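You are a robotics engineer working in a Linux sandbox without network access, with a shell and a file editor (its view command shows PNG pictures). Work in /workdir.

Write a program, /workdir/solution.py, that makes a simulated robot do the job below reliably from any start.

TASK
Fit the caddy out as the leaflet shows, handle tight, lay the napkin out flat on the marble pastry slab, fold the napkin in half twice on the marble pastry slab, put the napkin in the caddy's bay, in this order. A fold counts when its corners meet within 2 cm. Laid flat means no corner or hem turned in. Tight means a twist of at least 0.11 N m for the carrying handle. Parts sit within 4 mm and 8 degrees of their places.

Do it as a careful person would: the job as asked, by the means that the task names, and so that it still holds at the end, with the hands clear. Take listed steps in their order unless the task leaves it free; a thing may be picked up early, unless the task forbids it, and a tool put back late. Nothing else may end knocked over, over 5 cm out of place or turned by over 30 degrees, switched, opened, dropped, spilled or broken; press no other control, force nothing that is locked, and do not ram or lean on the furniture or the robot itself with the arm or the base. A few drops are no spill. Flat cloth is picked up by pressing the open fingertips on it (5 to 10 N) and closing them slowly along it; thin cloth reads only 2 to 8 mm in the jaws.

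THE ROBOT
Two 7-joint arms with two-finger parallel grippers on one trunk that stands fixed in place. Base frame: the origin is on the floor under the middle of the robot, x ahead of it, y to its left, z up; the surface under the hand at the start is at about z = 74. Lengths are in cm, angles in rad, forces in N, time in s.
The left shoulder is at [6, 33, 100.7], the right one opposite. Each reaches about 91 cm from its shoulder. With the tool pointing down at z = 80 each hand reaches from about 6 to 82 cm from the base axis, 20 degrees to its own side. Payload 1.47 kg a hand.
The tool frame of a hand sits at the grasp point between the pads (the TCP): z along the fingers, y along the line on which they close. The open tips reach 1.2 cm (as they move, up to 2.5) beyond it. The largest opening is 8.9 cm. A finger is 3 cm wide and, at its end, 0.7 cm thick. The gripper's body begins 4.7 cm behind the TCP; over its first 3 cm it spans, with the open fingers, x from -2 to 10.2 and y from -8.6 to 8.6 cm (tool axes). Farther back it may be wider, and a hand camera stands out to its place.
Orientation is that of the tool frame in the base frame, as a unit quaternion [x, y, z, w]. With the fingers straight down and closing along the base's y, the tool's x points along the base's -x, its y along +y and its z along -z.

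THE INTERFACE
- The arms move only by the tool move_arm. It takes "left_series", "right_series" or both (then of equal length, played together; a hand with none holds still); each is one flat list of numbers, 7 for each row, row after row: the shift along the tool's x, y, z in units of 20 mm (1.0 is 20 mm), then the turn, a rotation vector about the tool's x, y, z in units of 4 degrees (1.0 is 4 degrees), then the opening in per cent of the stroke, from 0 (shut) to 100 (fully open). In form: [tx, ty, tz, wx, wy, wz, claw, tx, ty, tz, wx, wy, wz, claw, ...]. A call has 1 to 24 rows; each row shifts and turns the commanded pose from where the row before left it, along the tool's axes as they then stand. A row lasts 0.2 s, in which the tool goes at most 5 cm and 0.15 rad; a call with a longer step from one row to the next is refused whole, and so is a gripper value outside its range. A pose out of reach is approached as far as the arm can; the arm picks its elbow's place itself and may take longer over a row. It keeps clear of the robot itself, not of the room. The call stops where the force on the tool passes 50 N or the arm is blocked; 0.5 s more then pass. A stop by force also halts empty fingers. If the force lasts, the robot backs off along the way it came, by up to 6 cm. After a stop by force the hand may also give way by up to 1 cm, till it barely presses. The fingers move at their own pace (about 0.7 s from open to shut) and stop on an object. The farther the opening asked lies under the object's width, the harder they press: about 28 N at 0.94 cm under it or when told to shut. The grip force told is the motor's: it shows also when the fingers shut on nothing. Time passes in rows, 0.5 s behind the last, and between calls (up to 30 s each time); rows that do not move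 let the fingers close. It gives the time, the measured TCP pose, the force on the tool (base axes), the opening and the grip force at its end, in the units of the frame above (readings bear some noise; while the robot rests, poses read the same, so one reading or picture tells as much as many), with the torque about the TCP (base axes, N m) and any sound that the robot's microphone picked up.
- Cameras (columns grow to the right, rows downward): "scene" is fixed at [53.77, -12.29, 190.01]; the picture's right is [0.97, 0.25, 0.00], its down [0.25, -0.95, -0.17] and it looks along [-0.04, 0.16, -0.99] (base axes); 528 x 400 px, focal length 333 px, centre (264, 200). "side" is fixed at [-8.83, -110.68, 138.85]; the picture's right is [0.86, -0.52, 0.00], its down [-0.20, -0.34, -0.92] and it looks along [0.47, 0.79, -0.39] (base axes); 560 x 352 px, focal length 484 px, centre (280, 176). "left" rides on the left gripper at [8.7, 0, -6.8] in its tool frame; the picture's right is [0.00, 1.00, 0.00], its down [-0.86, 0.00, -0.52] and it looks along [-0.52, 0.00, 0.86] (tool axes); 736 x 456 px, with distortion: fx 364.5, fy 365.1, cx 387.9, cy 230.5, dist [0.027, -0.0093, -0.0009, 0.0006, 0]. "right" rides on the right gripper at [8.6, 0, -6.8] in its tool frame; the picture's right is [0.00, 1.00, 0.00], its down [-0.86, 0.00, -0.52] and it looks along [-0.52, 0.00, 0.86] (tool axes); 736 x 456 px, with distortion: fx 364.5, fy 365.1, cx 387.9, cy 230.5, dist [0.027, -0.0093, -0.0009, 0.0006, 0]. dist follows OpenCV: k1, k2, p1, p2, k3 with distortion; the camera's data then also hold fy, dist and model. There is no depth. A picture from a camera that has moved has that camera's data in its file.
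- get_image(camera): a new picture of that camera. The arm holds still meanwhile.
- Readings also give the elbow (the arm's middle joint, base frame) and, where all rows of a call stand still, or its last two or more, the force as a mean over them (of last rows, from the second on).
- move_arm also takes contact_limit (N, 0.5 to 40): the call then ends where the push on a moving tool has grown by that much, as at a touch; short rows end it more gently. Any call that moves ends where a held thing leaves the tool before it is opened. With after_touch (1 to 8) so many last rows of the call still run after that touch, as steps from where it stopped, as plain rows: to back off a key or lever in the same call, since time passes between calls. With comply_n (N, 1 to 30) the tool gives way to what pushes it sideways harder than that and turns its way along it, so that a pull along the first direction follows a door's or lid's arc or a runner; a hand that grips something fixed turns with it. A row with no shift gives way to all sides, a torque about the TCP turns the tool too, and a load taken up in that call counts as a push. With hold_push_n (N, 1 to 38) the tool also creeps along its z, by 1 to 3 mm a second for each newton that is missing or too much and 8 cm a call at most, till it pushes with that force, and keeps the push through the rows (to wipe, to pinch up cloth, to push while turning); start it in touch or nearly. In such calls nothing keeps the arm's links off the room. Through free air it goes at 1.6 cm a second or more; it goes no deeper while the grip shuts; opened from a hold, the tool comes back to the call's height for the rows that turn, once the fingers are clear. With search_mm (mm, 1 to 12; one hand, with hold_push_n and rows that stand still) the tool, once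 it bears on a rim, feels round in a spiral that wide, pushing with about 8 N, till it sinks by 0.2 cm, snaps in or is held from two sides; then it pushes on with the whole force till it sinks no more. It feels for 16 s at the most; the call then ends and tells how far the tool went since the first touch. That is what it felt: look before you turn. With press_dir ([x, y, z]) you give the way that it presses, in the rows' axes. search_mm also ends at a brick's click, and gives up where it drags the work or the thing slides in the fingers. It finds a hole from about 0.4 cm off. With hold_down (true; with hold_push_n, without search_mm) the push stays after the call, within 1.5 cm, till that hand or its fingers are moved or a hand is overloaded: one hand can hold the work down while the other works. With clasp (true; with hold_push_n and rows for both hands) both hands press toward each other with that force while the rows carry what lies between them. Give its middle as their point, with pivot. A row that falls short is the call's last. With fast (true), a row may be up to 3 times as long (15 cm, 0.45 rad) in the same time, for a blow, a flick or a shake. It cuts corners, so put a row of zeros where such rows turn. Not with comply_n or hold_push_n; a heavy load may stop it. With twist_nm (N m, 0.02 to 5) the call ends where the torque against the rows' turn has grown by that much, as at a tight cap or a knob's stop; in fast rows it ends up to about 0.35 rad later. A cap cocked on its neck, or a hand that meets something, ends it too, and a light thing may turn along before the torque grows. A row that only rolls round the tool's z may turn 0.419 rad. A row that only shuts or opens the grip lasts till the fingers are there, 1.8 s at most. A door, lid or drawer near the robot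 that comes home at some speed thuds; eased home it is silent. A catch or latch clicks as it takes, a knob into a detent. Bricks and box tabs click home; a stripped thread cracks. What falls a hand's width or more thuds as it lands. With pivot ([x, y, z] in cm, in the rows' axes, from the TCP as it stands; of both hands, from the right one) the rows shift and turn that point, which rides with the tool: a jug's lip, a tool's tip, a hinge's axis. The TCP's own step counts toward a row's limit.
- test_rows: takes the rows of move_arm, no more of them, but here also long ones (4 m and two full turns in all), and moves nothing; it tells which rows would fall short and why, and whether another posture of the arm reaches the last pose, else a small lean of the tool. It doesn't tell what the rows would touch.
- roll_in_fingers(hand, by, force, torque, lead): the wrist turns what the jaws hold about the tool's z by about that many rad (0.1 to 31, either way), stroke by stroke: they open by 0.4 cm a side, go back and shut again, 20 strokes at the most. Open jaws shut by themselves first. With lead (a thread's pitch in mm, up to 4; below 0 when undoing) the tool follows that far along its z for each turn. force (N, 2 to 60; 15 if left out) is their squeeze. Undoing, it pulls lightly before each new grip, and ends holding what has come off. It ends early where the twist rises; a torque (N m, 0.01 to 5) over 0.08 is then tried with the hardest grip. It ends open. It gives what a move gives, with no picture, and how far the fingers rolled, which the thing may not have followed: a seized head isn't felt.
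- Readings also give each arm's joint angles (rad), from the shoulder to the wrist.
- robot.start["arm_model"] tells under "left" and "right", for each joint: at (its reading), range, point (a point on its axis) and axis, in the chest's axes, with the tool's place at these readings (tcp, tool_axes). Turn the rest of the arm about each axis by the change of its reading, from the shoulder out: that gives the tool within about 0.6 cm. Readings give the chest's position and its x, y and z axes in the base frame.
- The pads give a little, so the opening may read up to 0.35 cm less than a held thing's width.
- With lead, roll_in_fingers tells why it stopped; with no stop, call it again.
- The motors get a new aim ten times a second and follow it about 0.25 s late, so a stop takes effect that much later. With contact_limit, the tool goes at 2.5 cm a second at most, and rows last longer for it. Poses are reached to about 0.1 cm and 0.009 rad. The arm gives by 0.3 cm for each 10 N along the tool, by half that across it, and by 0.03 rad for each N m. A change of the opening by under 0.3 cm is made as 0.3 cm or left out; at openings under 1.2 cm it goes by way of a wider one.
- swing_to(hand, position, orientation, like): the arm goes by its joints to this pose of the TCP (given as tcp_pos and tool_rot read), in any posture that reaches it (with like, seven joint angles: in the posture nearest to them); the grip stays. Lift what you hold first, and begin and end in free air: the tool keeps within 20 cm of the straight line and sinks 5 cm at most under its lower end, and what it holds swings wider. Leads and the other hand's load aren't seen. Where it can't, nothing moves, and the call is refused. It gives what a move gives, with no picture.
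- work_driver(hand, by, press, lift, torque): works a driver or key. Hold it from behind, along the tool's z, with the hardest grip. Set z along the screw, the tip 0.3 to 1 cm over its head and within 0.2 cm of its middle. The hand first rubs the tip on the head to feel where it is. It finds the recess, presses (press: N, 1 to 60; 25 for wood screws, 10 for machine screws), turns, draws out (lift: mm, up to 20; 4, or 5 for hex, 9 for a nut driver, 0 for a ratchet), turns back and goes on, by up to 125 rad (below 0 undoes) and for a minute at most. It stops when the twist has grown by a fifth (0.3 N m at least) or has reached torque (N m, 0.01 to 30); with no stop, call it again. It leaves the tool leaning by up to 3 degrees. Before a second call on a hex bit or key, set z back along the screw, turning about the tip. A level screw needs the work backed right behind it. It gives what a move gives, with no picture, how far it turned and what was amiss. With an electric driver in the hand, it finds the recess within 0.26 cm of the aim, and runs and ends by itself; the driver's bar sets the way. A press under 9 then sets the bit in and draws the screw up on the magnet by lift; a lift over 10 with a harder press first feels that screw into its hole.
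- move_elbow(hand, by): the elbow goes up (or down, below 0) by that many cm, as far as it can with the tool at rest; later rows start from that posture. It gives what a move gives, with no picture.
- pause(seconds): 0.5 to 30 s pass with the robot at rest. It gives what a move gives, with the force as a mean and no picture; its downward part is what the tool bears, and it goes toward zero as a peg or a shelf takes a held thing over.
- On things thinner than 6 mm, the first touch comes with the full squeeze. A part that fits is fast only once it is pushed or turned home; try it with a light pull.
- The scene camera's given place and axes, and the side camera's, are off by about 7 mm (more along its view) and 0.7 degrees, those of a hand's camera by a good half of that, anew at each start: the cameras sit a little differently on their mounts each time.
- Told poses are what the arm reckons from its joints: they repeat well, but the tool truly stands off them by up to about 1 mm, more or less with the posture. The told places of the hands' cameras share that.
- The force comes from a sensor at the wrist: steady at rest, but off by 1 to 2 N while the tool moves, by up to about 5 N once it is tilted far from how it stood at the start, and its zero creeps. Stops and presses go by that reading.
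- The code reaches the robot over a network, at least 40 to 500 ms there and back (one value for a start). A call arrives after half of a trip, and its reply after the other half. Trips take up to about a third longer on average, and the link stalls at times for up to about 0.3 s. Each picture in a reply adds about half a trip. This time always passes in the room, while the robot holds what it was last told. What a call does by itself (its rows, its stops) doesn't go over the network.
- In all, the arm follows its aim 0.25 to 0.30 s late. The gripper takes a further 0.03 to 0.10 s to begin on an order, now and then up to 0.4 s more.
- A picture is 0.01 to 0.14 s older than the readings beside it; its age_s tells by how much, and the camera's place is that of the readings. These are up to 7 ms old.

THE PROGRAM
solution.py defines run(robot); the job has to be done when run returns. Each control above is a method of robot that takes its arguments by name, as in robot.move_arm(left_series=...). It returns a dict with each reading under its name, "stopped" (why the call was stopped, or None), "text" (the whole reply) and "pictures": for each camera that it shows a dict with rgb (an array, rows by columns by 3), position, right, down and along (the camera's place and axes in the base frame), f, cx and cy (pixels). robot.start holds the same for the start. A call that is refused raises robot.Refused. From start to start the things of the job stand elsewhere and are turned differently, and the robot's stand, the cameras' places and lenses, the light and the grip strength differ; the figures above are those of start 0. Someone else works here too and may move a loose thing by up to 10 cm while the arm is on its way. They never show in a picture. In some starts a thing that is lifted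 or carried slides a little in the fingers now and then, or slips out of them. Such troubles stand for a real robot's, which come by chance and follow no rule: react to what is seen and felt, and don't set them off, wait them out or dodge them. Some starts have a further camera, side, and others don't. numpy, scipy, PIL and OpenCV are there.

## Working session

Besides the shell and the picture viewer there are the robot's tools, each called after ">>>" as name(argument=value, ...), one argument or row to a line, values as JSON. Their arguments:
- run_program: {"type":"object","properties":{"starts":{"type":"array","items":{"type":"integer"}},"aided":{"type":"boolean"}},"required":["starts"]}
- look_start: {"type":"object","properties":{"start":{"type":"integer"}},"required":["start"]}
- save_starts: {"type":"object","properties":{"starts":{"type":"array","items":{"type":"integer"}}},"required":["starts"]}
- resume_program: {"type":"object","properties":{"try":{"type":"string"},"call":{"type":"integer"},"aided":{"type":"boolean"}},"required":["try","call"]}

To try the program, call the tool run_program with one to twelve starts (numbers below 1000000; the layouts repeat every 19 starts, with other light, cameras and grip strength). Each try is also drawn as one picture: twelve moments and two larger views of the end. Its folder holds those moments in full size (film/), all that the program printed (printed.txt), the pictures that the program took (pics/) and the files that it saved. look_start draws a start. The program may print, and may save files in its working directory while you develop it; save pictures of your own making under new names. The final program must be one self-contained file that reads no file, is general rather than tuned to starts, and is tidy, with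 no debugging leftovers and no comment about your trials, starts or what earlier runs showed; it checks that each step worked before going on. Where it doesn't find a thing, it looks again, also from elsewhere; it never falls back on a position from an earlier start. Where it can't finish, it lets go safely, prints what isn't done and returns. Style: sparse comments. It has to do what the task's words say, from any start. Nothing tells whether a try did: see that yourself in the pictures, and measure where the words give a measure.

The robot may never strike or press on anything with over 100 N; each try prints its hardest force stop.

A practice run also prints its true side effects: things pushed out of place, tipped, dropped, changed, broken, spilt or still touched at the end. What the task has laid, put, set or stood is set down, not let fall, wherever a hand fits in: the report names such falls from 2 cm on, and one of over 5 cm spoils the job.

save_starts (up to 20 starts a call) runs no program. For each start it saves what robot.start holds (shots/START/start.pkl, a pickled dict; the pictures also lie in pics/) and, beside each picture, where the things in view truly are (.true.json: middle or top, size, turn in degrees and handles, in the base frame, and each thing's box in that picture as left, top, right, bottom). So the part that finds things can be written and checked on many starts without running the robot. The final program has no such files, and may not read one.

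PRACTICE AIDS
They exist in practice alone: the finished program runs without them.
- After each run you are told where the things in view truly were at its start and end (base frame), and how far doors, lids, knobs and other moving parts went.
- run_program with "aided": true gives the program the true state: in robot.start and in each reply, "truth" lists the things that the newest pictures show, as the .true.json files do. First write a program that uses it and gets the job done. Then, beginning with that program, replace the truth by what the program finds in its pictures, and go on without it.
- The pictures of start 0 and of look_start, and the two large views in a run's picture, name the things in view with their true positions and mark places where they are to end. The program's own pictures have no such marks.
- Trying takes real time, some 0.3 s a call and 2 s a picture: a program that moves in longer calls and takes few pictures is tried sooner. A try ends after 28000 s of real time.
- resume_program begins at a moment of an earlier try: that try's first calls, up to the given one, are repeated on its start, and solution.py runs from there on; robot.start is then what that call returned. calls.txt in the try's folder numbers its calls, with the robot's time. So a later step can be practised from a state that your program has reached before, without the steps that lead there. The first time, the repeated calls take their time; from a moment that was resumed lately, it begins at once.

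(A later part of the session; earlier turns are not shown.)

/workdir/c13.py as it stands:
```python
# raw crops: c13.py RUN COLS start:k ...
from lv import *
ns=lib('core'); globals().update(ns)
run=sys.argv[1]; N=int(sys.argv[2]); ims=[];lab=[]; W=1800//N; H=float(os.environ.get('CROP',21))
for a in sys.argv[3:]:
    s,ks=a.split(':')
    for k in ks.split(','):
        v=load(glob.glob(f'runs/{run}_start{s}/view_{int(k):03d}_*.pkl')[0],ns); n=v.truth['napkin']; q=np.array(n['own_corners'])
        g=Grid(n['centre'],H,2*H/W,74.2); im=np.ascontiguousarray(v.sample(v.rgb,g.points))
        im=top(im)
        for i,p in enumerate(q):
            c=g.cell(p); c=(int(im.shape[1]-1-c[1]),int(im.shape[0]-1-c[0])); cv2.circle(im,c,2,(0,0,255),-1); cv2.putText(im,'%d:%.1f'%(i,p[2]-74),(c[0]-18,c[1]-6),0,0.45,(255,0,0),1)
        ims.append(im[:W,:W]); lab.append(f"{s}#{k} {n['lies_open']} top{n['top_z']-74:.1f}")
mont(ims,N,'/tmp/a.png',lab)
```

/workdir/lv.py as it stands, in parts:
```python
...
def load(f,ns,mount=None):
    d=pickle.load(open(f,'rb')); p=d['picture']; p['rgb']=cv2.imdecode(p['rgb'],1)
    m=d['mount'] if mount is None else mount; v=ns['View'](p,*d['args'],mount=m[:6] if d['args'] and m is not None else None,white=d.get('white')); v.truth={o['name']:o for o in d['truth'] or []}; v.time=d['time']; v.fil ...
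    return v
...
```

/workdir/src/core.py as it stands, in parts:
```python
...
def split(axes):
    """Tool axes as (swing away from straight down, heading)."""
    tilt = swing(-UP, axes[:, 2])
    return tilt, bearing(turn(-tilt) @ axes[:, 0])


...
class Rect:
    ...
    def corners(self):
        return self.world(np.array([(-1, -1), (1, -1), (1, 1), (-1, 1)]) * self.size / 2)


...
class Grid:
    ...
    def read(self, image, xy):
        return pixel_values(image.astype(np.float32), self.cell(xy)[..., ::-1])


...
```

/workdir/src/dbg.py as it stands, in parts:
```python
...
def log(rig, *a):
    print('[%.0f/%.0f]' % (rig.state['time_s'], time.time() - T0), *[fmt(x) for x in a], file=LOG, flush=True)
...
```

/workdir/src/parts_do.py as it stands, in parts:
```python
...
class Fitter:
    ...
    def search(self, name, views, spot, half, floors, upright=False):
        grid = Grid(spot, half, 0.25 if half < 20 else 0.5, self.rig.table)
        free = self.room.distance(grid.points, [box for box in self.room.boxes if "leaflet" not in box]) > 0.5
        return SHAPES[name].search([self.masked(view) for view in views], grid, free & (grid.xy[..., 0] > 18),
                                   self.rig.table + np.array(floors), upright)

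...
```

```bash
cd /workdir; cat > c15.py <<'E'
import sys,pickle,glob,numpy as np
for a in sys.argv[1:]:
    r,s,ks=a.split(':'); print(a)
    for k in ks.split(','):
        d=pickle.load(open(glob.glob(f'runs/{r}_start{s}/view_{int(k):03d}_*')[0],'rb'))
        n=[o for o in d['truth'] if o['name']=='napkin'][0]; q=np.array(n['own_corners'])-(0,0,74)
        print('  ',k,np.round(q,1).tolist(), 'tcp',np.round(d['args'][1][0],1) if d['args'] else '')
E
python3 c15.py 057:57:1,2,3,4 058:57:1,2,3,4 060:44:54,55,57,76,77,78 060:66:43,44,47
```

```text
057:57:1,2,3,4
   1 [[63.8, -36.7, 0.1], [31.2, -36.1, 0.1], [31.1, -3.1, 0.1], [63.1, -4.1, 1.2]] tcp [ 44.8 -21.  116.2]
   2 [[36.2, -36.5, 3.6], [31.3, -36.4, 0.1], [31.3, -3.2, 0.1], [35.2, -3.6, 2.5]] tcp [ 35.  -34.2  79. ]
   3 [[31.8, -36.3, 2.0], [31.1, -36.4, 0.1], [31.2, -3.1, 0.1], [32.9, -3.9, 2.4]] tcp [ 32.  -34.2  83.1]
   4 [[30.9, -36.4, 0.9], [30.9, -36.4, 0.1], [30.9, -3.2, 0.1], [31.7, -3.8, 1.4]] tcp [ 35.6 -21.2 106.1]
058:57:1,2,3,4
   1 [[63.8, -36.7, 0.1], [31.2, -36.1, 0.1], [31.1, -3.1, 0.1], [63.1, -4.1, 1.2]] tcp [ 44.8 -21.  116.2]
   2 [[34.9, -36.1, 2.6], [31.1, -36.2, 0.1], [31.2, -3.1, 0.1], [35.2, -3.5, 2.5]] tcp [ 35.  -34.1  79.1]
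   3 [[36.1, -36.0, 1.9], [31.1, -36.2, 0.1], [31.2, -3.1, 0.1], [36.4, -3.3, 0.8]] tcp [ 32. -34.  83.]
   4 [[30.4, -35.6, 0.8], [30.6, -35.8, 0.1], [30.2, -2.9, 0.1], [33.1, -3.0, 0.7]] tcp [ 35.6 -21.3 106.1]
060:44:54,55,57,76,77,78
   54 [[25.6, -3.5, 0.1], [25.5, -34.1, 0.1], [57.5, -36.8, 1.1], [57.7, -4.5, 0.1]] tcp [ 36.4 -22.6 116. ]
   55 [[23.6, -3.4, 0.1], [25.9, -35.0, 0.1], [30.3, -34.8, 1.7], [29.5, -3.4, 0.7]] tcp [ 26.9 -34.2  82.8]
   57 [[23.1, -3.4, 0.1], [25.6, -35.9, 0.1], [24.1, -34.3, 0.1], [24.0, -2.9, 1.2]] tcp [ 37.  -27.1 106. ]
   76 [[30.5, -6.3, 0.3], [31.6, -39.3, 0.1], [64.0, -38.0, 0.5], [63.7, -5.7, 0.1]] tcp [ 42.4 -23.5 116.1]
   77 [[30.8, -6.3, 0.2], [31.2, -39.5, 0.1], [38.9, -38.3, 0.9], [36.7, -7.4, 1.1]] tcp [ 31.7 -37.4  82.9]
   78 [[30.6, -6.2, 0.1], [30.1, -39.4, 0.1], [30.5, -38.5, 1.9], [31.0, -7.5, 1.5]] tcp [ 36.6 -23.4 106. ]
060:66:43,44,47
   43 [[56.5, -11.1, 0.1], [24.3, -10.9, 0.6], [23.0, -43.2, 1.2], [55.3, -43.5, 0.1]] tcp [ 37.1 -27.8 116.1]
   44 [[28.4, -11.1, 1.5], [24.8, -11.3, 0.3], [23.8, -44.0, 1.1], [28.2, -43.4, 0.3]] tcp [ 24.7 -42.4  82.9]
   47 [[19.3, -12.1, 0.1], [22.8, -11.4, 0.1], [23.4, -44.2, 0.1], [21.0, -43.6, 1.0]] tcp [ 37.2 -25.3 106. ]
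```

```bash
cd /workdir; cat > c16.py <<'E'
import sys,pickle,glob,re,ast,numpy as np
def T(d,k):
    t=pickle.load(open(glob.glob(f'{d}/view_{int(k):03d}_*')[0],'rb'))['truth']
    return {o['name']:o for o in t}
rows=[]
for d in sorted(glob.glob('runs/044_start*'))+sorted(glob.glob('runs/060_start*')):
    L=open(d+'/log.txt').read().split('\n'); cur=None; slab=None
    for l in L:
        if ' survey ' in l: slab=np.array(ast.literal_eval(re.search(r'survey (\[.*?\])',l)[1]))
        if ' LAY hem' in l: cur=l; ok=True; before=last
        if 'widths' in l and cur and min(ast.literal_eval(l.split('widths ')[1]))<0.07: ok=False
        if 'HALT' in l: ok=False
        if ' LOOK ' in l:
            last=l.split()[2]
            if cur and ok:
                g=re.search(r'to (\[.*?\]) (\S+)',cur); c=slab+ast.literal_eval(g[1]); a=np.radians(int(g[2])); R=np.array([[np.cos(a),np.sin(a)],[-np.sin(a),np.cos(a)]])
                n=T(d,last)['napkin']; q=np.array(n['own_corners']); p=np.c_[(q[:,:2]-c)@R.T,q[:,2]-74]
                p=p[np.argsort(-p[:,0])]; h=p[:2][np.argsort(p[:2,1])]; t=p[2:][np.argsort(p[2:,1])]
                span=float(re.search(r'\] \S+ (\S+) sense',cur)[1])
                rows.append(('sense 1' in cur,d[5:8]+d[-2:],last,T(d,before)['napkin']['lies_open'],n['lies_open'],span,h,t))
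            cur=None
for r in sorted(rows,key=lambda r:r[0]):
    f=lambda p:' '.join('(%5.1f %5.1f %3.1f)'%tuple(x) for x in p)
    print('+' if r[0] else '-',r[1],r[2],'%.2f>%.2f %.0f'%r[3:6],f(r[6]),'|',f(r[7]))
E
python3 c16.py
```

```text
- 04457 21 0.96>0.90 28 (  0.6 -14.3 3.3) ( -1.9  16.4 0.6) | (-29.3 -16.3 0.3) (-29.6  16.6 0.5)
- 04457 22 0.90>0.96 28 (  4.0 -16.0 0.1) (  2.9  16.6 1.6) | (-28.6 -16.6 1.1) (-29.4  15.9 0.1)
- 04458 18 0.60>0.84 26 (  0.1 -13.1 0.1) ( -0.7  14.7 2.0) | (-30.0 -15.1 0.1) (-25.4  16.6 0.1)
- 04459 22 0.97>0.98 28 (  2.3 -17.0 0.7) (  6.0  16.0 0.1) | (-30.7 -13.1 0.1) (-25.2  17.5 1.4)
- 04459 25 0.98>0.89 27 ( -0.8 -15.1 4.8) ( -0.6  16.4 0.4) | (-27.2 -12.6 0.1) (-27.7  18.8 0.1)
- 04461 17 0.96>0.87 28 ( -3.1 -15.8 1.1) ( -2.2  17.1 1.7) | (-29.4 -15.4 0.8) (-29.2  17.1 1.0)
- 04461 19 0.88>1.00 29 (  3.9 -15.9 1.0) (  1.7  16.3 0.1) | (-28.4 -20.4 0.1) (-31.5  13.0 0.1)
- 04466 25 0.98>0.90 29 ( -2.0 -17.1 0.7) ( -2.9  16.0 0.5) | (-26.0 -14.4 2.1) (-30.1  15.5 0.1)
- 04467 16 0.81>0.96 27 (  4.5 -16.1 1.1) (  2.5  16.1 2.4) | (-26.2 -13.9 2.9) (-29.1  17.6 0.1)
- 04467 20 0.98>0.99 28 (  3.8 -16.4 0.1) (  1.3  15.7 0.2) | (-29.1 -20.1 0.3) (-31.6  12.9 0.1)
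- 04469 20 0.76>0.98 28 (  4.1 -17.1 0.7) (  2.8  15.9 0.1) | (-28.8 -16.7 0.1) (-30.3  15.5 0.1)
- 04471 22 0.71>0.88 27 ( -1.2 -15.7 0.6) ( -0.6  16.8 0.3) | (-29.4 -15.2 0.1) (-28.2  18.5 0.2)
- 04471 27 0.88>0.98 29 (  4.6 -16.0 0.1) (  3.8  16.3 0.1) | (-27.1 -18.2 0.1) (-29.6  14.9 0.3)
- 04472 17 0.50>0.88 26 ( -2.1 -16.5 0.6) ( -0.6  14.3 0.8) | (-27.5 -15.5 2.8) (-28.0  16.8 0.1)
- 04472 23 0.95>0.97 28 (  3.5 -16.4 0.5) (  4.4  16.3 0.1) | (-29.4 -14.1 0.1) (-28.9  17.8 0.1)
- 06026 58 0.84>0.88 26 (  2.2 -15.1 0.1) (  3.7  11.2 0.1) | (-26.6  -9.3 0.6) (-28.9  12.6 1.0)
- 06044 69 0.60>0.97 28 (  5.3 -16.3 0.5) (  4.3  16.1 0.1) | (-27.3 -16.8 0.1) (-29.0  15.7 0.4)
- 06044 85 0.50>0.89 24 (  8.5 -14.3 0.1) (  3.8  14.4 3.1) | (-23.2 -15.7 0.1) (-24.0  16.8 0.1)
- 06066 42 0.93>0.96 27 (  2.1 -16.9 0.8) (  3.9  15.3 1.2) | (-29.4 -16.6 0.1) (-28.4  15.7 1.5)
+ 04457 16 0.72>0.97 27 (  2.9 -16.3 0.2) (  3.2  16.2 0.1) | (-29.7 -17.4 0.1) (-29.3  15.3 0.9)
+ 04457 24 0.93>0.97 28 (  2.5 -16.6 0.5) (  1.6  16.2 0.1) | (-29.5 -17.9 0.1) (-30.7  14.7 1.6)
+ 04457 25 0.97>0.96 28 (  3.2 -16.1 0.3) (  3.4  16.1 0.1) | (-29.3 -16.8 0.1) (-29.4  16.0 1.5)
+ 04458 22 0.91>0.98 28 (  3.0 -14.7 0.1) (  3.0  17.5 0.1) | (-29.6 -15.6 0.1) (-26.2  15.0 0.1)
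+ 04458 23 0.98>0.98 28 (  1.5 -16.8 0.1) (  3.6  16.0 0.1) | (-31.3 -14.8 0.1) (-25.9  15.6 0.1)
+ 04458 25 0.97>0.98 28 (  2.3 -15.8 0.1) (  3.3  16.6 0.1) | (-29.6 -16.1 0.1) (-27.3  15.3 1.3)
+ 04459 19 0.87>0.98 28 (  2.6 -14.9 0.1) (  2.1  16.3 0.1) | (-29.8 -16.9 0.3) (-29.1  14.3 0.1)
+ 04459 21 0.98>0.97 28 (  1.8 -15.6 0.1) (  1.6  15.2 1.1) | (-29.0 -19.2 0.1) (-31.2  12.8 0.1)
+ 04459 24 0.98>0.98 28 (  3.5 -15.8 0.2) (  1.6  16.2 0.2) | (-29.4 -18.8 0.1) (-29.5  12.5 1.4)
+ 04460 18 0.97>0.98 28 (  3.1 -16.1 0.1) (  2.7  16.4 0.3) | (-28.5 -15.3 2.3) (-30.4  16.3 0.3)
+ 04461 15 0.85>0.98 28 (  3.1 -15.3 0.7) (  3.0  17.0 0.1) | (-29.4 -15.8 0.1) (-29.7  16.9 0.1)
+ 04464 15 0.98>0.97 29 (  3.0 -16.1 0.1) (  3.0  16.5 0.1) | (-28.6 -15.4 1.2) (-27.8  13.1 1.0)
+ 04464 17 0.97>0.97 28 (  2.8 -16.8 0.1) (  3.2  16.5 0.1) | (-28.8 -15.5 1.2) (-27.7  13.1 1.0)
+ 04464 19 0.97>0.99 26 (  3.0 -14.2 0.1) ( -0.3  15.6 1.1) | (-29.9 -15.2 0.1) (-28.8  16.9 1.2)
+ 04464 20 0.99>0.98 29 (  2.4 -16.5 0.1) (  2.1  16.4 0.1) | (-28.7 -16.9 1.2) (-28.8  11.7 1.0)
+ 04464 22 0.98>0.99 28 (  3.7 -16.2 0.1) (  2.4  16.2 0.1) | (-28.5 -15.5 1.2) (-27.7  13.1 1.0)
+ 04466 15 0.68>0.98 27 (  2.8 -14.7 1.5) (  3.1  16.6 0.2) | (-29.8 -17.2 0.1) (-27.3  12.6 0.1)
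+ 04466 17 0.98>0.98 28 (  1.7 -16.1 0.1) (  3.0  16.6 0.3) | (-31.9 -14.8 0.1) (-27.2  14.8 0.1)
+ 04466 19 0.98>0.97 29 (  2.5 -15.5 0.1) (  3.0  16.3 0.5) | (-29.9 -17.5 0.1) (-27.3  12.4 0.1)
+ 04466 21 0.97>0.99 29 (  3.0 -15.8 0.1) (  2.8  16.3 0.5) | (-30.0 -17.6 0.1) (-27.4  12.3 0.1)
+ 04466 23 0.99>0.99 29 (  2.6 -15.5 0.1) (  3.0  16.6 0.5) | (-30.5 -16.9 0.1) (-27.5  13.0 0.1)
+ 04466 24 0.99>0.98 29 (  1.5 -16.0 0.1) (  3.3  16.4 0.5) | (-32.0 -14.9 0.1) (-27.3  14.8 0.1)
+ 04466 26 0.90>0.88 26 (  1.7 -11.6 0.3) (  2.5  14.8 0.1) | (-31.6 -10.8 0.9) (-27.9  13.7 2.6)
+ 04466 28 0.88>0.88 25 (  2.0 -11.8 0.2) (  1.6  14.0 0.4) | (-31.4 -13.0 0.6) (-28.5  12.0 2.6)
+ 04466 29 0.88>0.88 25 (  1.8 -11.7 0.2) (  1.3  14.7 0.3) | (-31.6 -12.7 0.7) (-28.7  12.1 2.6)
+ 04467 17 0.96>0.94 27 (  1.6 -15.8 1.6) (  0.0  16.2 0.2) | (-28.3 -18.7 0.1) (-31.7  12.0 1.8)
+ 04467 19 0.92>0.98 28 (  2.6 -14.6 2.6) (  3.1  17.0 0.2) | (-29.3 -16.8 0.1) (-29.0  15.8 1.7)
+ 04468 13 0.34>0.52 28 (  0.6 -13.1 1.8) (  1.8  13.5 0.9) | (  0.6 -19.4 0.1) (-26.7  -0.1 0.1)
+ 04468 26 0.96>0.98 28 (  1.1 -15.6 1.5) (  4.1  16.1 0.1) | (-29.8 -11.8 0.1) (-29.0  19.6 0.7)
+ 04468 27 0.98>0.98 28 (  1.1 -15.8 1.3) (  3.1  16.1 0.1) | (-29.8 -12.2 0.1) (-29.6  19.3 0.7)
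+ 04469 23 0.98>0.98 28 (  1.3 -15.8 0.1) (  3.3  16.3 0.1) | (-29.8 -12.1 0.1) (-29.1  19.7 0.6)
+ 04469 24 0.98>1.00 28 (  2.0 -16.4 0.1) (  3.4  16.2 0.2) | (-29.9 -17.0 0.2) (-28.7  14.3 0.1)
+ 04472 19 0.88>0.97 25 (  0.8 -17.5 1.7) (  3.7  14.7 0.1) | (-30.9 -17.1 0.8) (-29.1  14.5 2.5)
+ 04472 21 0.94>0.95 27 (  1.1 -14.5 1.5) (  1.3  15.4 0.9) | (-31.2 -17.2 0.5) (-30.7  14.9 2.5)
+ 04472 22 0.95>0.95 26 (  2.1 -14.2 1.5) (  2.7  15.1 1.4) | (-30.0 -17.2 0.6) (-29.4  14.8 2.5)
+ 04472 27 0.97>0.98 28 (  3.6 -16.1 0.1) (  3.4  16.1 0.1) | (-29.4 -15.1 0.1) (-29.6  16.9 0.1)
+ 06044 52 0.79>0.95 26 (  1.9 -16.2 0.1) (  1.4  14.8 0.1) | (-30.5 -15.6 0.1) (-30.9  16.3 1.3)
+ 06066 36 0.68>0.89 28 (  0.4 -14.7 0.0) (  2.9  16.9 0.8) | (-29.3 -16.1 0.1) (-28.8  17.3 0.2)
```

```bash
cd /workdir
grep -nE "LOOK|LAY|widths|HALT|  !" runs/060_start58/log.txt | sed -n '/LOOK 46/,$p' | sed -E 's/ area.*//; s/ lean.*tag/ tag/; s/cpu.*//' | cut -c1-210 | head -30; grep survey runs/060_start58/log.txt | cut -c1-100; python3 c13.py 060 5 58:39,40,46,47,49
```

```text
157:[855/2531] LOOK 46 open 0.32 top 80.0 gaps [10.8, 12.4, 15.3, 16.3, 18.5, 23.7] z [0.1, 1.2, 0.4, 0.1]
159:[855/2538] LAY tip [74.94, -35.79] -58 0.0 sense 1 ['right'] to [24.73, -10.74] -30 tag [4.0, 4.0, False, 0.01] 
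160:[875/2640] widths [0.31]
161:[877/2661] widths [0.31]
162:[888/2757] widths [0.27]
163:[897/2793] LOOK 47 open 0.41 top 79.2 gaps [10.6, 12.0, 22.4, 23.2, 23.2, 27.4] z [2.4, 1.3, 0.4, 0.1]
165:[897/2801] LAY tip [62.7, -37.57] -125 0.0 sense 1 ['right'] to [24.73, -10.74] -30 tag [4.8, 4.0, False, 0.01] 
166:[912/2853] widths [0.17]
167:[914/2873] widths [0.07]
168:[918/2907]   ! stopped in row 17 (right hand): the held thing left the tool; the commanded pose is now the measured one
169:   HALTED ('stopped in row 17 (right hand): the held thing left the tool; the commanded pose is now the measured one',)
170:[926/2930] widths [0.0]
171:[940/2961] LOOK 49 open 0.27 top 79.9 gaps [6.5, 12.7, 14.3, 14.5, 19.1, 25.5] z [0.1, 0.1, -9.8, 0.1]
173:[940/2967] LAY tip [43.24, -13.54] -60 0.0 sense -1 ['right'] to [28.16, 9.85] 15 tag [5.6, 4.0, False, 0.01] 
174:[956/3070] widths [0.27]
175:[958/3089] widths [0.27]
176:[968/3172] widths [0.24]
177:[988/3252] LOOK 52 open 0.12 top 116.0 gaps [7.2, 9.2, 13.6, 13.7, 14.4, 22.3] z [31.1, 17.5, 8.8, 18.9]
181:[1019/3372]   ! right hand out of reach, approached as far as the arm can: row 11 (row 11: the arm would meet the other arm; short by 2.1 cm and 0.035 rad)
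182:   HALTED ('a pose is out of reach',)
183:[1032/3421]   ! right hand out of reach, approached as far as the arm can: row 19 (row 19: the arm would meet the other arm; short by 1.2 cm and 0.017 rad)
184:   HALTED ('a pose is out of reach',)
185:[1061/3597] LOOK 58 open 0.08 top 115.8 gaps [5.4, 9.5, 10.4, 12.7, 13.2, 21.2] z [29.8, 17.4, 8.6, 17.6]
189:[1076/3661]   ! left hand out of reach, approached as far as the arm can: row 1 (row 1: the arm is stretched; short by 0.8 cm and 0.017 rad)
190:   HALTED ('a pose is out of reach',)
191:[1078/3670]   ! left hand out of reach, approached as far as the arm can: row 1 (row 1: the arm is stretched; short by 2.5 cm and 0.0 rad)
192:   HALTED ('a pose is out of reach',)
193:[1083/3687]   ! left hand out of reach, approached as far as the arm can: row 1 (row 1: the arm is stretched; short by 2.5 cm and 0.0 rad)
194:   HALTED ('a pose is out of reach',)
195:[1084/3692]   ! left hand out of reach, approached as far as the arm can: row 1 (row 1: the arm is stretched; short by 2.8 cm and 0.0 rad)
[53/75] survey [49.58, -24.5] 0.0 74.09 leaf [[79.07, 19.99], 7.42] 0.5899999737739563 {'left': [0.0
```

View /tmp/a.png

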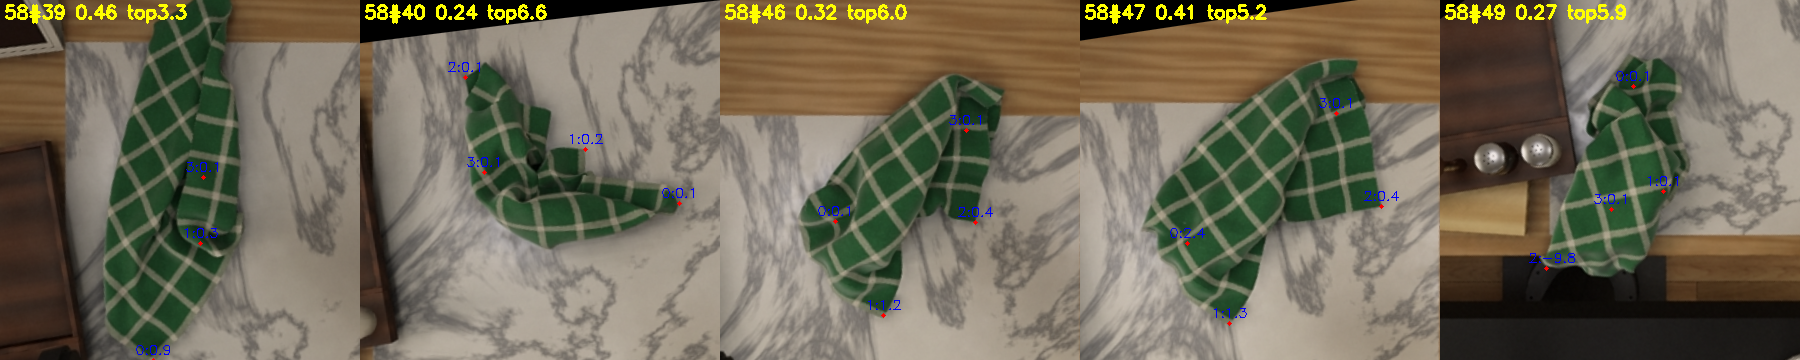

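```bash
cd /workdir; cp src/cloth_do.py src/cloth_do_060.py; cat ed.py; cat t6.py; cat fake.py | head -70; cat src/exp7.py; cat c.sh build.sh; sed -n 1,40p src/parts_see.py
```

```text
def sub(f,a,b,n=1):
    f='/workdir/src/'+f+'.py'; s=open(f).read(); assert s.count(a)>=1,(f,a); open(f,'w').write(s.replace(a,b,n))
def between(f,a,b,new):
    f='/workdir/src/'+f+'.py'; s=open(f).read(); i=s.index(a); j=s.index(b,i) if b else len(s); open(f,'w').write(s[:i]+new+s[j:])
"""dry run of flat -> fold -> fold -> stow for layouts"""
import sys,os,time; from tr import *; from fake import Fake
src=open('solution.py').read(); os.chdir('/tmp'); ns={}; exec(compile(src,'solution.py','exec'),ns); globals().update(ns); os.chdir('/workdir')
Fake.test_rows=lambda s,**k: dict(text='ok')
def world(i):
    T=truth(i); rob=Fake(start(i)); rob.thick=0.4; rig=Rig(rob); room=Room(rig); ns['LOG']=open(os.devnull,'w'); slab=Rect(T['marble pastry slab']['top'],0,SLAB); c=T['table caddy']
    L=T.get('caddy leaflet',dict(centre=np.array(c['centre'][:2])+(30,8),yaw=-90))
    for level in range(1,5): room.add(f"leaflet {level}", Rect(L['centre'], np.radians(L['yaw']+90), (LEAFLET[0] * (1.25 - level / 4), LEAFLET[1])), 74+ LEAFLET_HEIGHT * level / 4, 0.3)
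    room.brink=Rect(slab.world((0,-24.3)),-np.pi/2)
    rig.move([{h:rig.parked(h) for h in HANDS}])
    f=Fitter.__new__(Fitter); f.rig,f.room,f.slab,f.hand,f.places,f.seated,f.top=rig,room,slab,'left',{},set(SHAPES),76.8; f.note_caddy(Rect(c['centre'],np.radians(c['yaw']),CADDY))
    f.find_caddy=lambda:None
    return Napkin(rig,room,slab,f)
class C:
    def __init__(s,r): s.shape=r; s.edges=edges_of(r); s.centre=r.centre; s.corners=s.outline=r.corners()
if __name__=='__main__':
  for i in map(int,sys.argv[1:]):
    nap=world(i); slab=nap.slab; out=[]; t0=time.time(); P=[]
    def lp(self,plan,options,t):
        P.append(plan)
        if not plan: out.append('NONE'); return
        hold,path,st=plan
        if hold.kind=='stroke': out.append('s'+''.join(h[0] for h in st[0])); return
        m=min(nap.room.margins(h,np.array([s[h][0] for s in st]),np.array([s[h][1] for s in st]),finger_shape(0)).min() for h in st[0])
        out.append('%s %s %d>%d m%.1f l%.2f/%.2f/%.2f %.0fs'%(hold.kind,''.join(h[0] for h in st[0]),np.degrees(wrap(hold.frame.angle)),np.degrees(wrap(path[-1][0].angle+np.pi*(hold.sense<0))),m,*[max(norm(split(r)[0]) for _,r in s.values()) for s in (st[0],st[-min(6,len(st))],st[-1])],time.process_time()-t))
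    ns['log_plan']=lp
    nap.shift(C(Rect(slab.centre+(5,-6),0.2,(33,33))))
    nap.attempt([(0,by_hem(h,s,VARIANTS['B'])) for h in edges_of(Rect(slab.centre+(-3,3),0.1,(33,33))) for s in (1,-1)],nap.lays,nap.carry)
    if 1:
        hold,path,_=[p for p in P if p and p[0].kind=='hem'][-1]; g=path[-1][0]; sh=Rect(g.world(hold.outline.mean(0)),g.angle,(33,33)); out.append(str((sh.centre-slab.centre).round(1)))
        if nap.fold(C(sh)):
            a=[p for p in P if p and p[0].kind=='fold'][-1][0].frame.angle; sh=Rect(sh.centre-8.25*ray(a),a,(16.5,33))
            if nap.fold_again(C(sh)):
                g=P[-1][1][-1][0].centre; sh=Rect(g+(0,6-16.5),0,(16.5,33)); sh=Rect(g+(0,16.5-6),0,(16.5,33))
                if nap.fold_again(C(sh)):
                    sh=Rect(sh.centre+(0,8.25),0,(16.5,16.5))
                    if nap.stow(C(sh)):
                        g=P[-1][1][-1][0].centre; nap.stow(C(Rect(g+(0,2.15),0,(16.3,16.3))))
    print(i,'caddy',round(np.degrees(nap.caddy.angle)),' | '.join(out),flush=True)
"""Kinematics-only stand-in for the robot, to catch plain bugs; pictures come from a callback."""
import numpy as np, pickle
from scipy.spatial.transform import Rotation as R
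class Fake:
    class Refused(Exception): pass
    def __init__(s,start):
        s.start=start; s.st={k:v for k,v in start.items() if k!='pictures'}; s.t=0
    def out(s): return dict(s.st,stopped=None,text='',time_s=s.t)
    def move_arm(s,**k):
        for h in ('left','right'):
            if h+'_series' in k:
                rows=np.reshape(k[h+'_series'],(-1,7)); assert 1<=len(rows)<=24
                p=np.array(s.st[h+'_tcp_pos'],float); r=R.from_quat(s.st[h+'_tool_rot'])
                for w in rows:
                    assert np.linalg.norm(w[:3])*2<=5 and np.radians(np.linalg.norm(w[3:6])*4)<=0.15,w
                    p=p+r.apply(w[:3]*2); r=r*R.from_rotvec(np.radians(w[3:6]*4))
                s.st[h+'_tcp_pos']=p; s.st[h+'_tool_rot']=r.as_quat(); s.st[h+'_gripper_width']=max(rows[-1,6]*0.089,getattr(s,'thick',0.2))
                x=r.as_matrix()[:,0]; sh=np.array([6,33 if h=='left' else -33]); a=np.arctan2(x[1],x[0])-np.arctan2(p[1]-sh[1],p[0]-sh[0])
                s.st[h+'_joint angles']=[0]*6+[(a+np.pi)%(2*np.pi)-np.pi]
        s.t+=0.2*len(rows)+0.8; return s.out()
    def pause(s,seconds): s.t+=seconds; return s.out()
    def roll_in_fingers(s,**k): return dict(s.out(),text='tight')
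    def get_image(s,camera): return dict(pictures={camera:s.start['pictures'][camera]})
def setup(robot):
    rig = Rig(robot); room = Room(rig)
    for o in robot.start.get('truth', []): TRUTH[o['name']] = o
    slab, views = survey(rig, room)
    fitter = Fitter(rig, room, slab, views)
    for name, shape in SHAPES.items():
        fitter.seated.add(name); fitter.note(name, fitter.seat(name))
        o = TRUTH.get({'handle': 'carrying handle', 'lid': 'mustard pot lid'}.get(name, name))
        if o: room.add('loose ' + name, Rect(o['centre'], 0), o['centre'][2] + shape.height / 2, shape.radius)
    return rig, room, slab, fitter

def run(robot):
    try:
        try: spy(robot)
        except Exception: pass
        rig, room, slab, fitter = setup(robot)
        Napkin(rig, room, slab, fitter).do()
    except Exception:
        print(traceback.format_exc(), file=LOG, flush=True)
./build.sh core survey room parts_see parts_do cloth_see cloth_do dbg dbgc exp7
#!/bin/bash
cd /workdir; : > solution.py
for f in "$@"; do cat src/$f.py >> solution.py; printf '\n\n' >> solution.py; done
python3 - <<'P'
s=open('/workdir/solution.py').read().rstrip()+'\n'
open('/workdir/solution.py','w').write(s); compile(s,'solution.py','exec')
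P
# ---------------------------------------------------------------- seeing the caddy and its parts

CADDY, CADDY_TOP = (26.0, 28.4), 2.8
BAY, BAY_CENTRE, BAY_DEPTH = (24.4, 21.0), (0, -2.85), 1.2
HOLE_ROW = 11.3
HOLES = {"handle": (-0.56, 0.38), "salt shaker": (-10.08, 1.76), "pepper shaker": (-5.32, 1.76),
         "toothpick holder": (3.85, 1.48), "mustard pot": (9.35, 2.29)}


def caddy_edges(eye, holes):
    """The rims of these holes and the caddy's outline, as seen from a place in its own frame."""
    corners = at(Rect((0, 0), 0, CADDY).corners(), 0)
    sides = [(a, b) for a, b in zip(corners, np.roll(corners, -1, 0))]
    points, ways = lines(*[(a - drop, b - drop) for a, b in sides
                           for drop in [1.8 * UP * (across(b - a) @ (eye - a)[:2] < 0)]], pitch=1.5)
    for x, radius in (HOLES[name] for name in holes):
        angles = np.linspace(0, 2 * np.pi, int(12 + 12 * radius), False)
        out = at(np.stack([np.cos(angles), np.sin(angles)], 1), 0)
        points, ways = np.concatenate([points, (x, HOLE_ROW, 0) + radius * out]), np.concatenate([ways, np.cross(UP, out)])
    return points, ways


def fit_caddy(views, guesses, table, holes, leeway=1.0):
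    fits = [fit_outline(views, guess, table + CADDY_TOP, lambda eye: caddy_edges(eye, holes),
                        (leeway, 0.04 * leeway, 0.04), (12, 7, 4, 2.5)) for guess in guesses]
    return max(fits, key=lambda fit: fit[2])[::2]


def find_caddy(views, table, holes, known=None):
    """The caddy's outline; its holes tell which way round it stands."""
    grid = Grid((52, 10), (42, 62), 0.5, table + CADDY_TOP - 0.4)
    votes = sum(view.sample((2 * view.paints["walnut"] - 1) * view.clear, grid.points) for view in views)
    rect, score = fit_rectangle(grid, votes / np.maximum(sum(view.sample(view.clear, grid.points) for view in views), 1),
                                CADDY, 1.5)
    angles = rect.angle + np.pi / 2 * np.arange(4)
    if known:
        angles = angles[abs(wrap(angles - known.angle)) < 0.9]
    caddy, share = fit_caddy(views, [Rect(rect.centre, angle, CADDY) for angle in angles], table, holes)
    find_caddy.info = score, share
    return caddy if score > 0.4 and share > 0.5 else None
```

```bash
cd /workdir; wc -l src/*.py; cat build.sh f.sh c.sh x.sh; cat ed.py
```

```text
   634 src/cloth_do.py
   439 src/cloth_do_044.py
   531 src/cloth_do_056.py
   578 src/cloth_do_058.py
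   634 src/cloth_do_060.py
   209 src/cloth_see.py
   433 src/core.py
    34 src/dbg.py
    31 src/dbgc.py
    17 src/e1.py
    32 src/exp1.py
    28 src/exp10.py
    38 src/exp11.py
    16 src/exp2.py
    13 src/exp3.py
    47 src/exp4.py
     9 src/exp5.py
    21 src/exp6.py
    19 src/exp7.py
    34 src/exp8.py
    18 src/exp9.py
    17 src/main.py
   354 src/old_cloth_do.py
   434 src/parts_do.py
   236 src/parts_see.py
    14 src/res.py
   187 src/room.py
   165 src/survey.py
    83 src/xl.py
   162 src/xlib.py
  5467 total
#!/bin/bash
cd /workdir; : > solution.py
for f in "$@"; do cat src/$f.py >> solution.py; printf '\n\n' >> solution.py; done
python3 - <<'P'
s=open('/workdir/solution.py').read().rstrip()+'\n'
open('/workdir/solution.py','w').write(s); compile(s,'solution.py','exec')
P
./build.sh core survey room parts_see parts_do cloth_see cloth_do main dbg dbgc exp11
./build.sh core survey room parts_see parts_do cloth_see cloth_do dbg dbgc exp7
./build.sh core survey room parts_see parts_do cloth_see cloth_do dbg dbgc res xl ${1:-e1}
def sub(f,a,b,n=1):
    f='/workdir/src/'+f+'.py'; s=open(f).read(); assert s.count(a)>=1,(f,a); open(f,'w').write(s.replace(a,b,n))
def between(f,a,b,new):
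    f='/workdir/src/'+f+'.py'; s=open(f).read(); i=s.index(a); j=s.index(b,i) if b else len(s); open(f,'w').write(s[:i]+new+s[j:])
```

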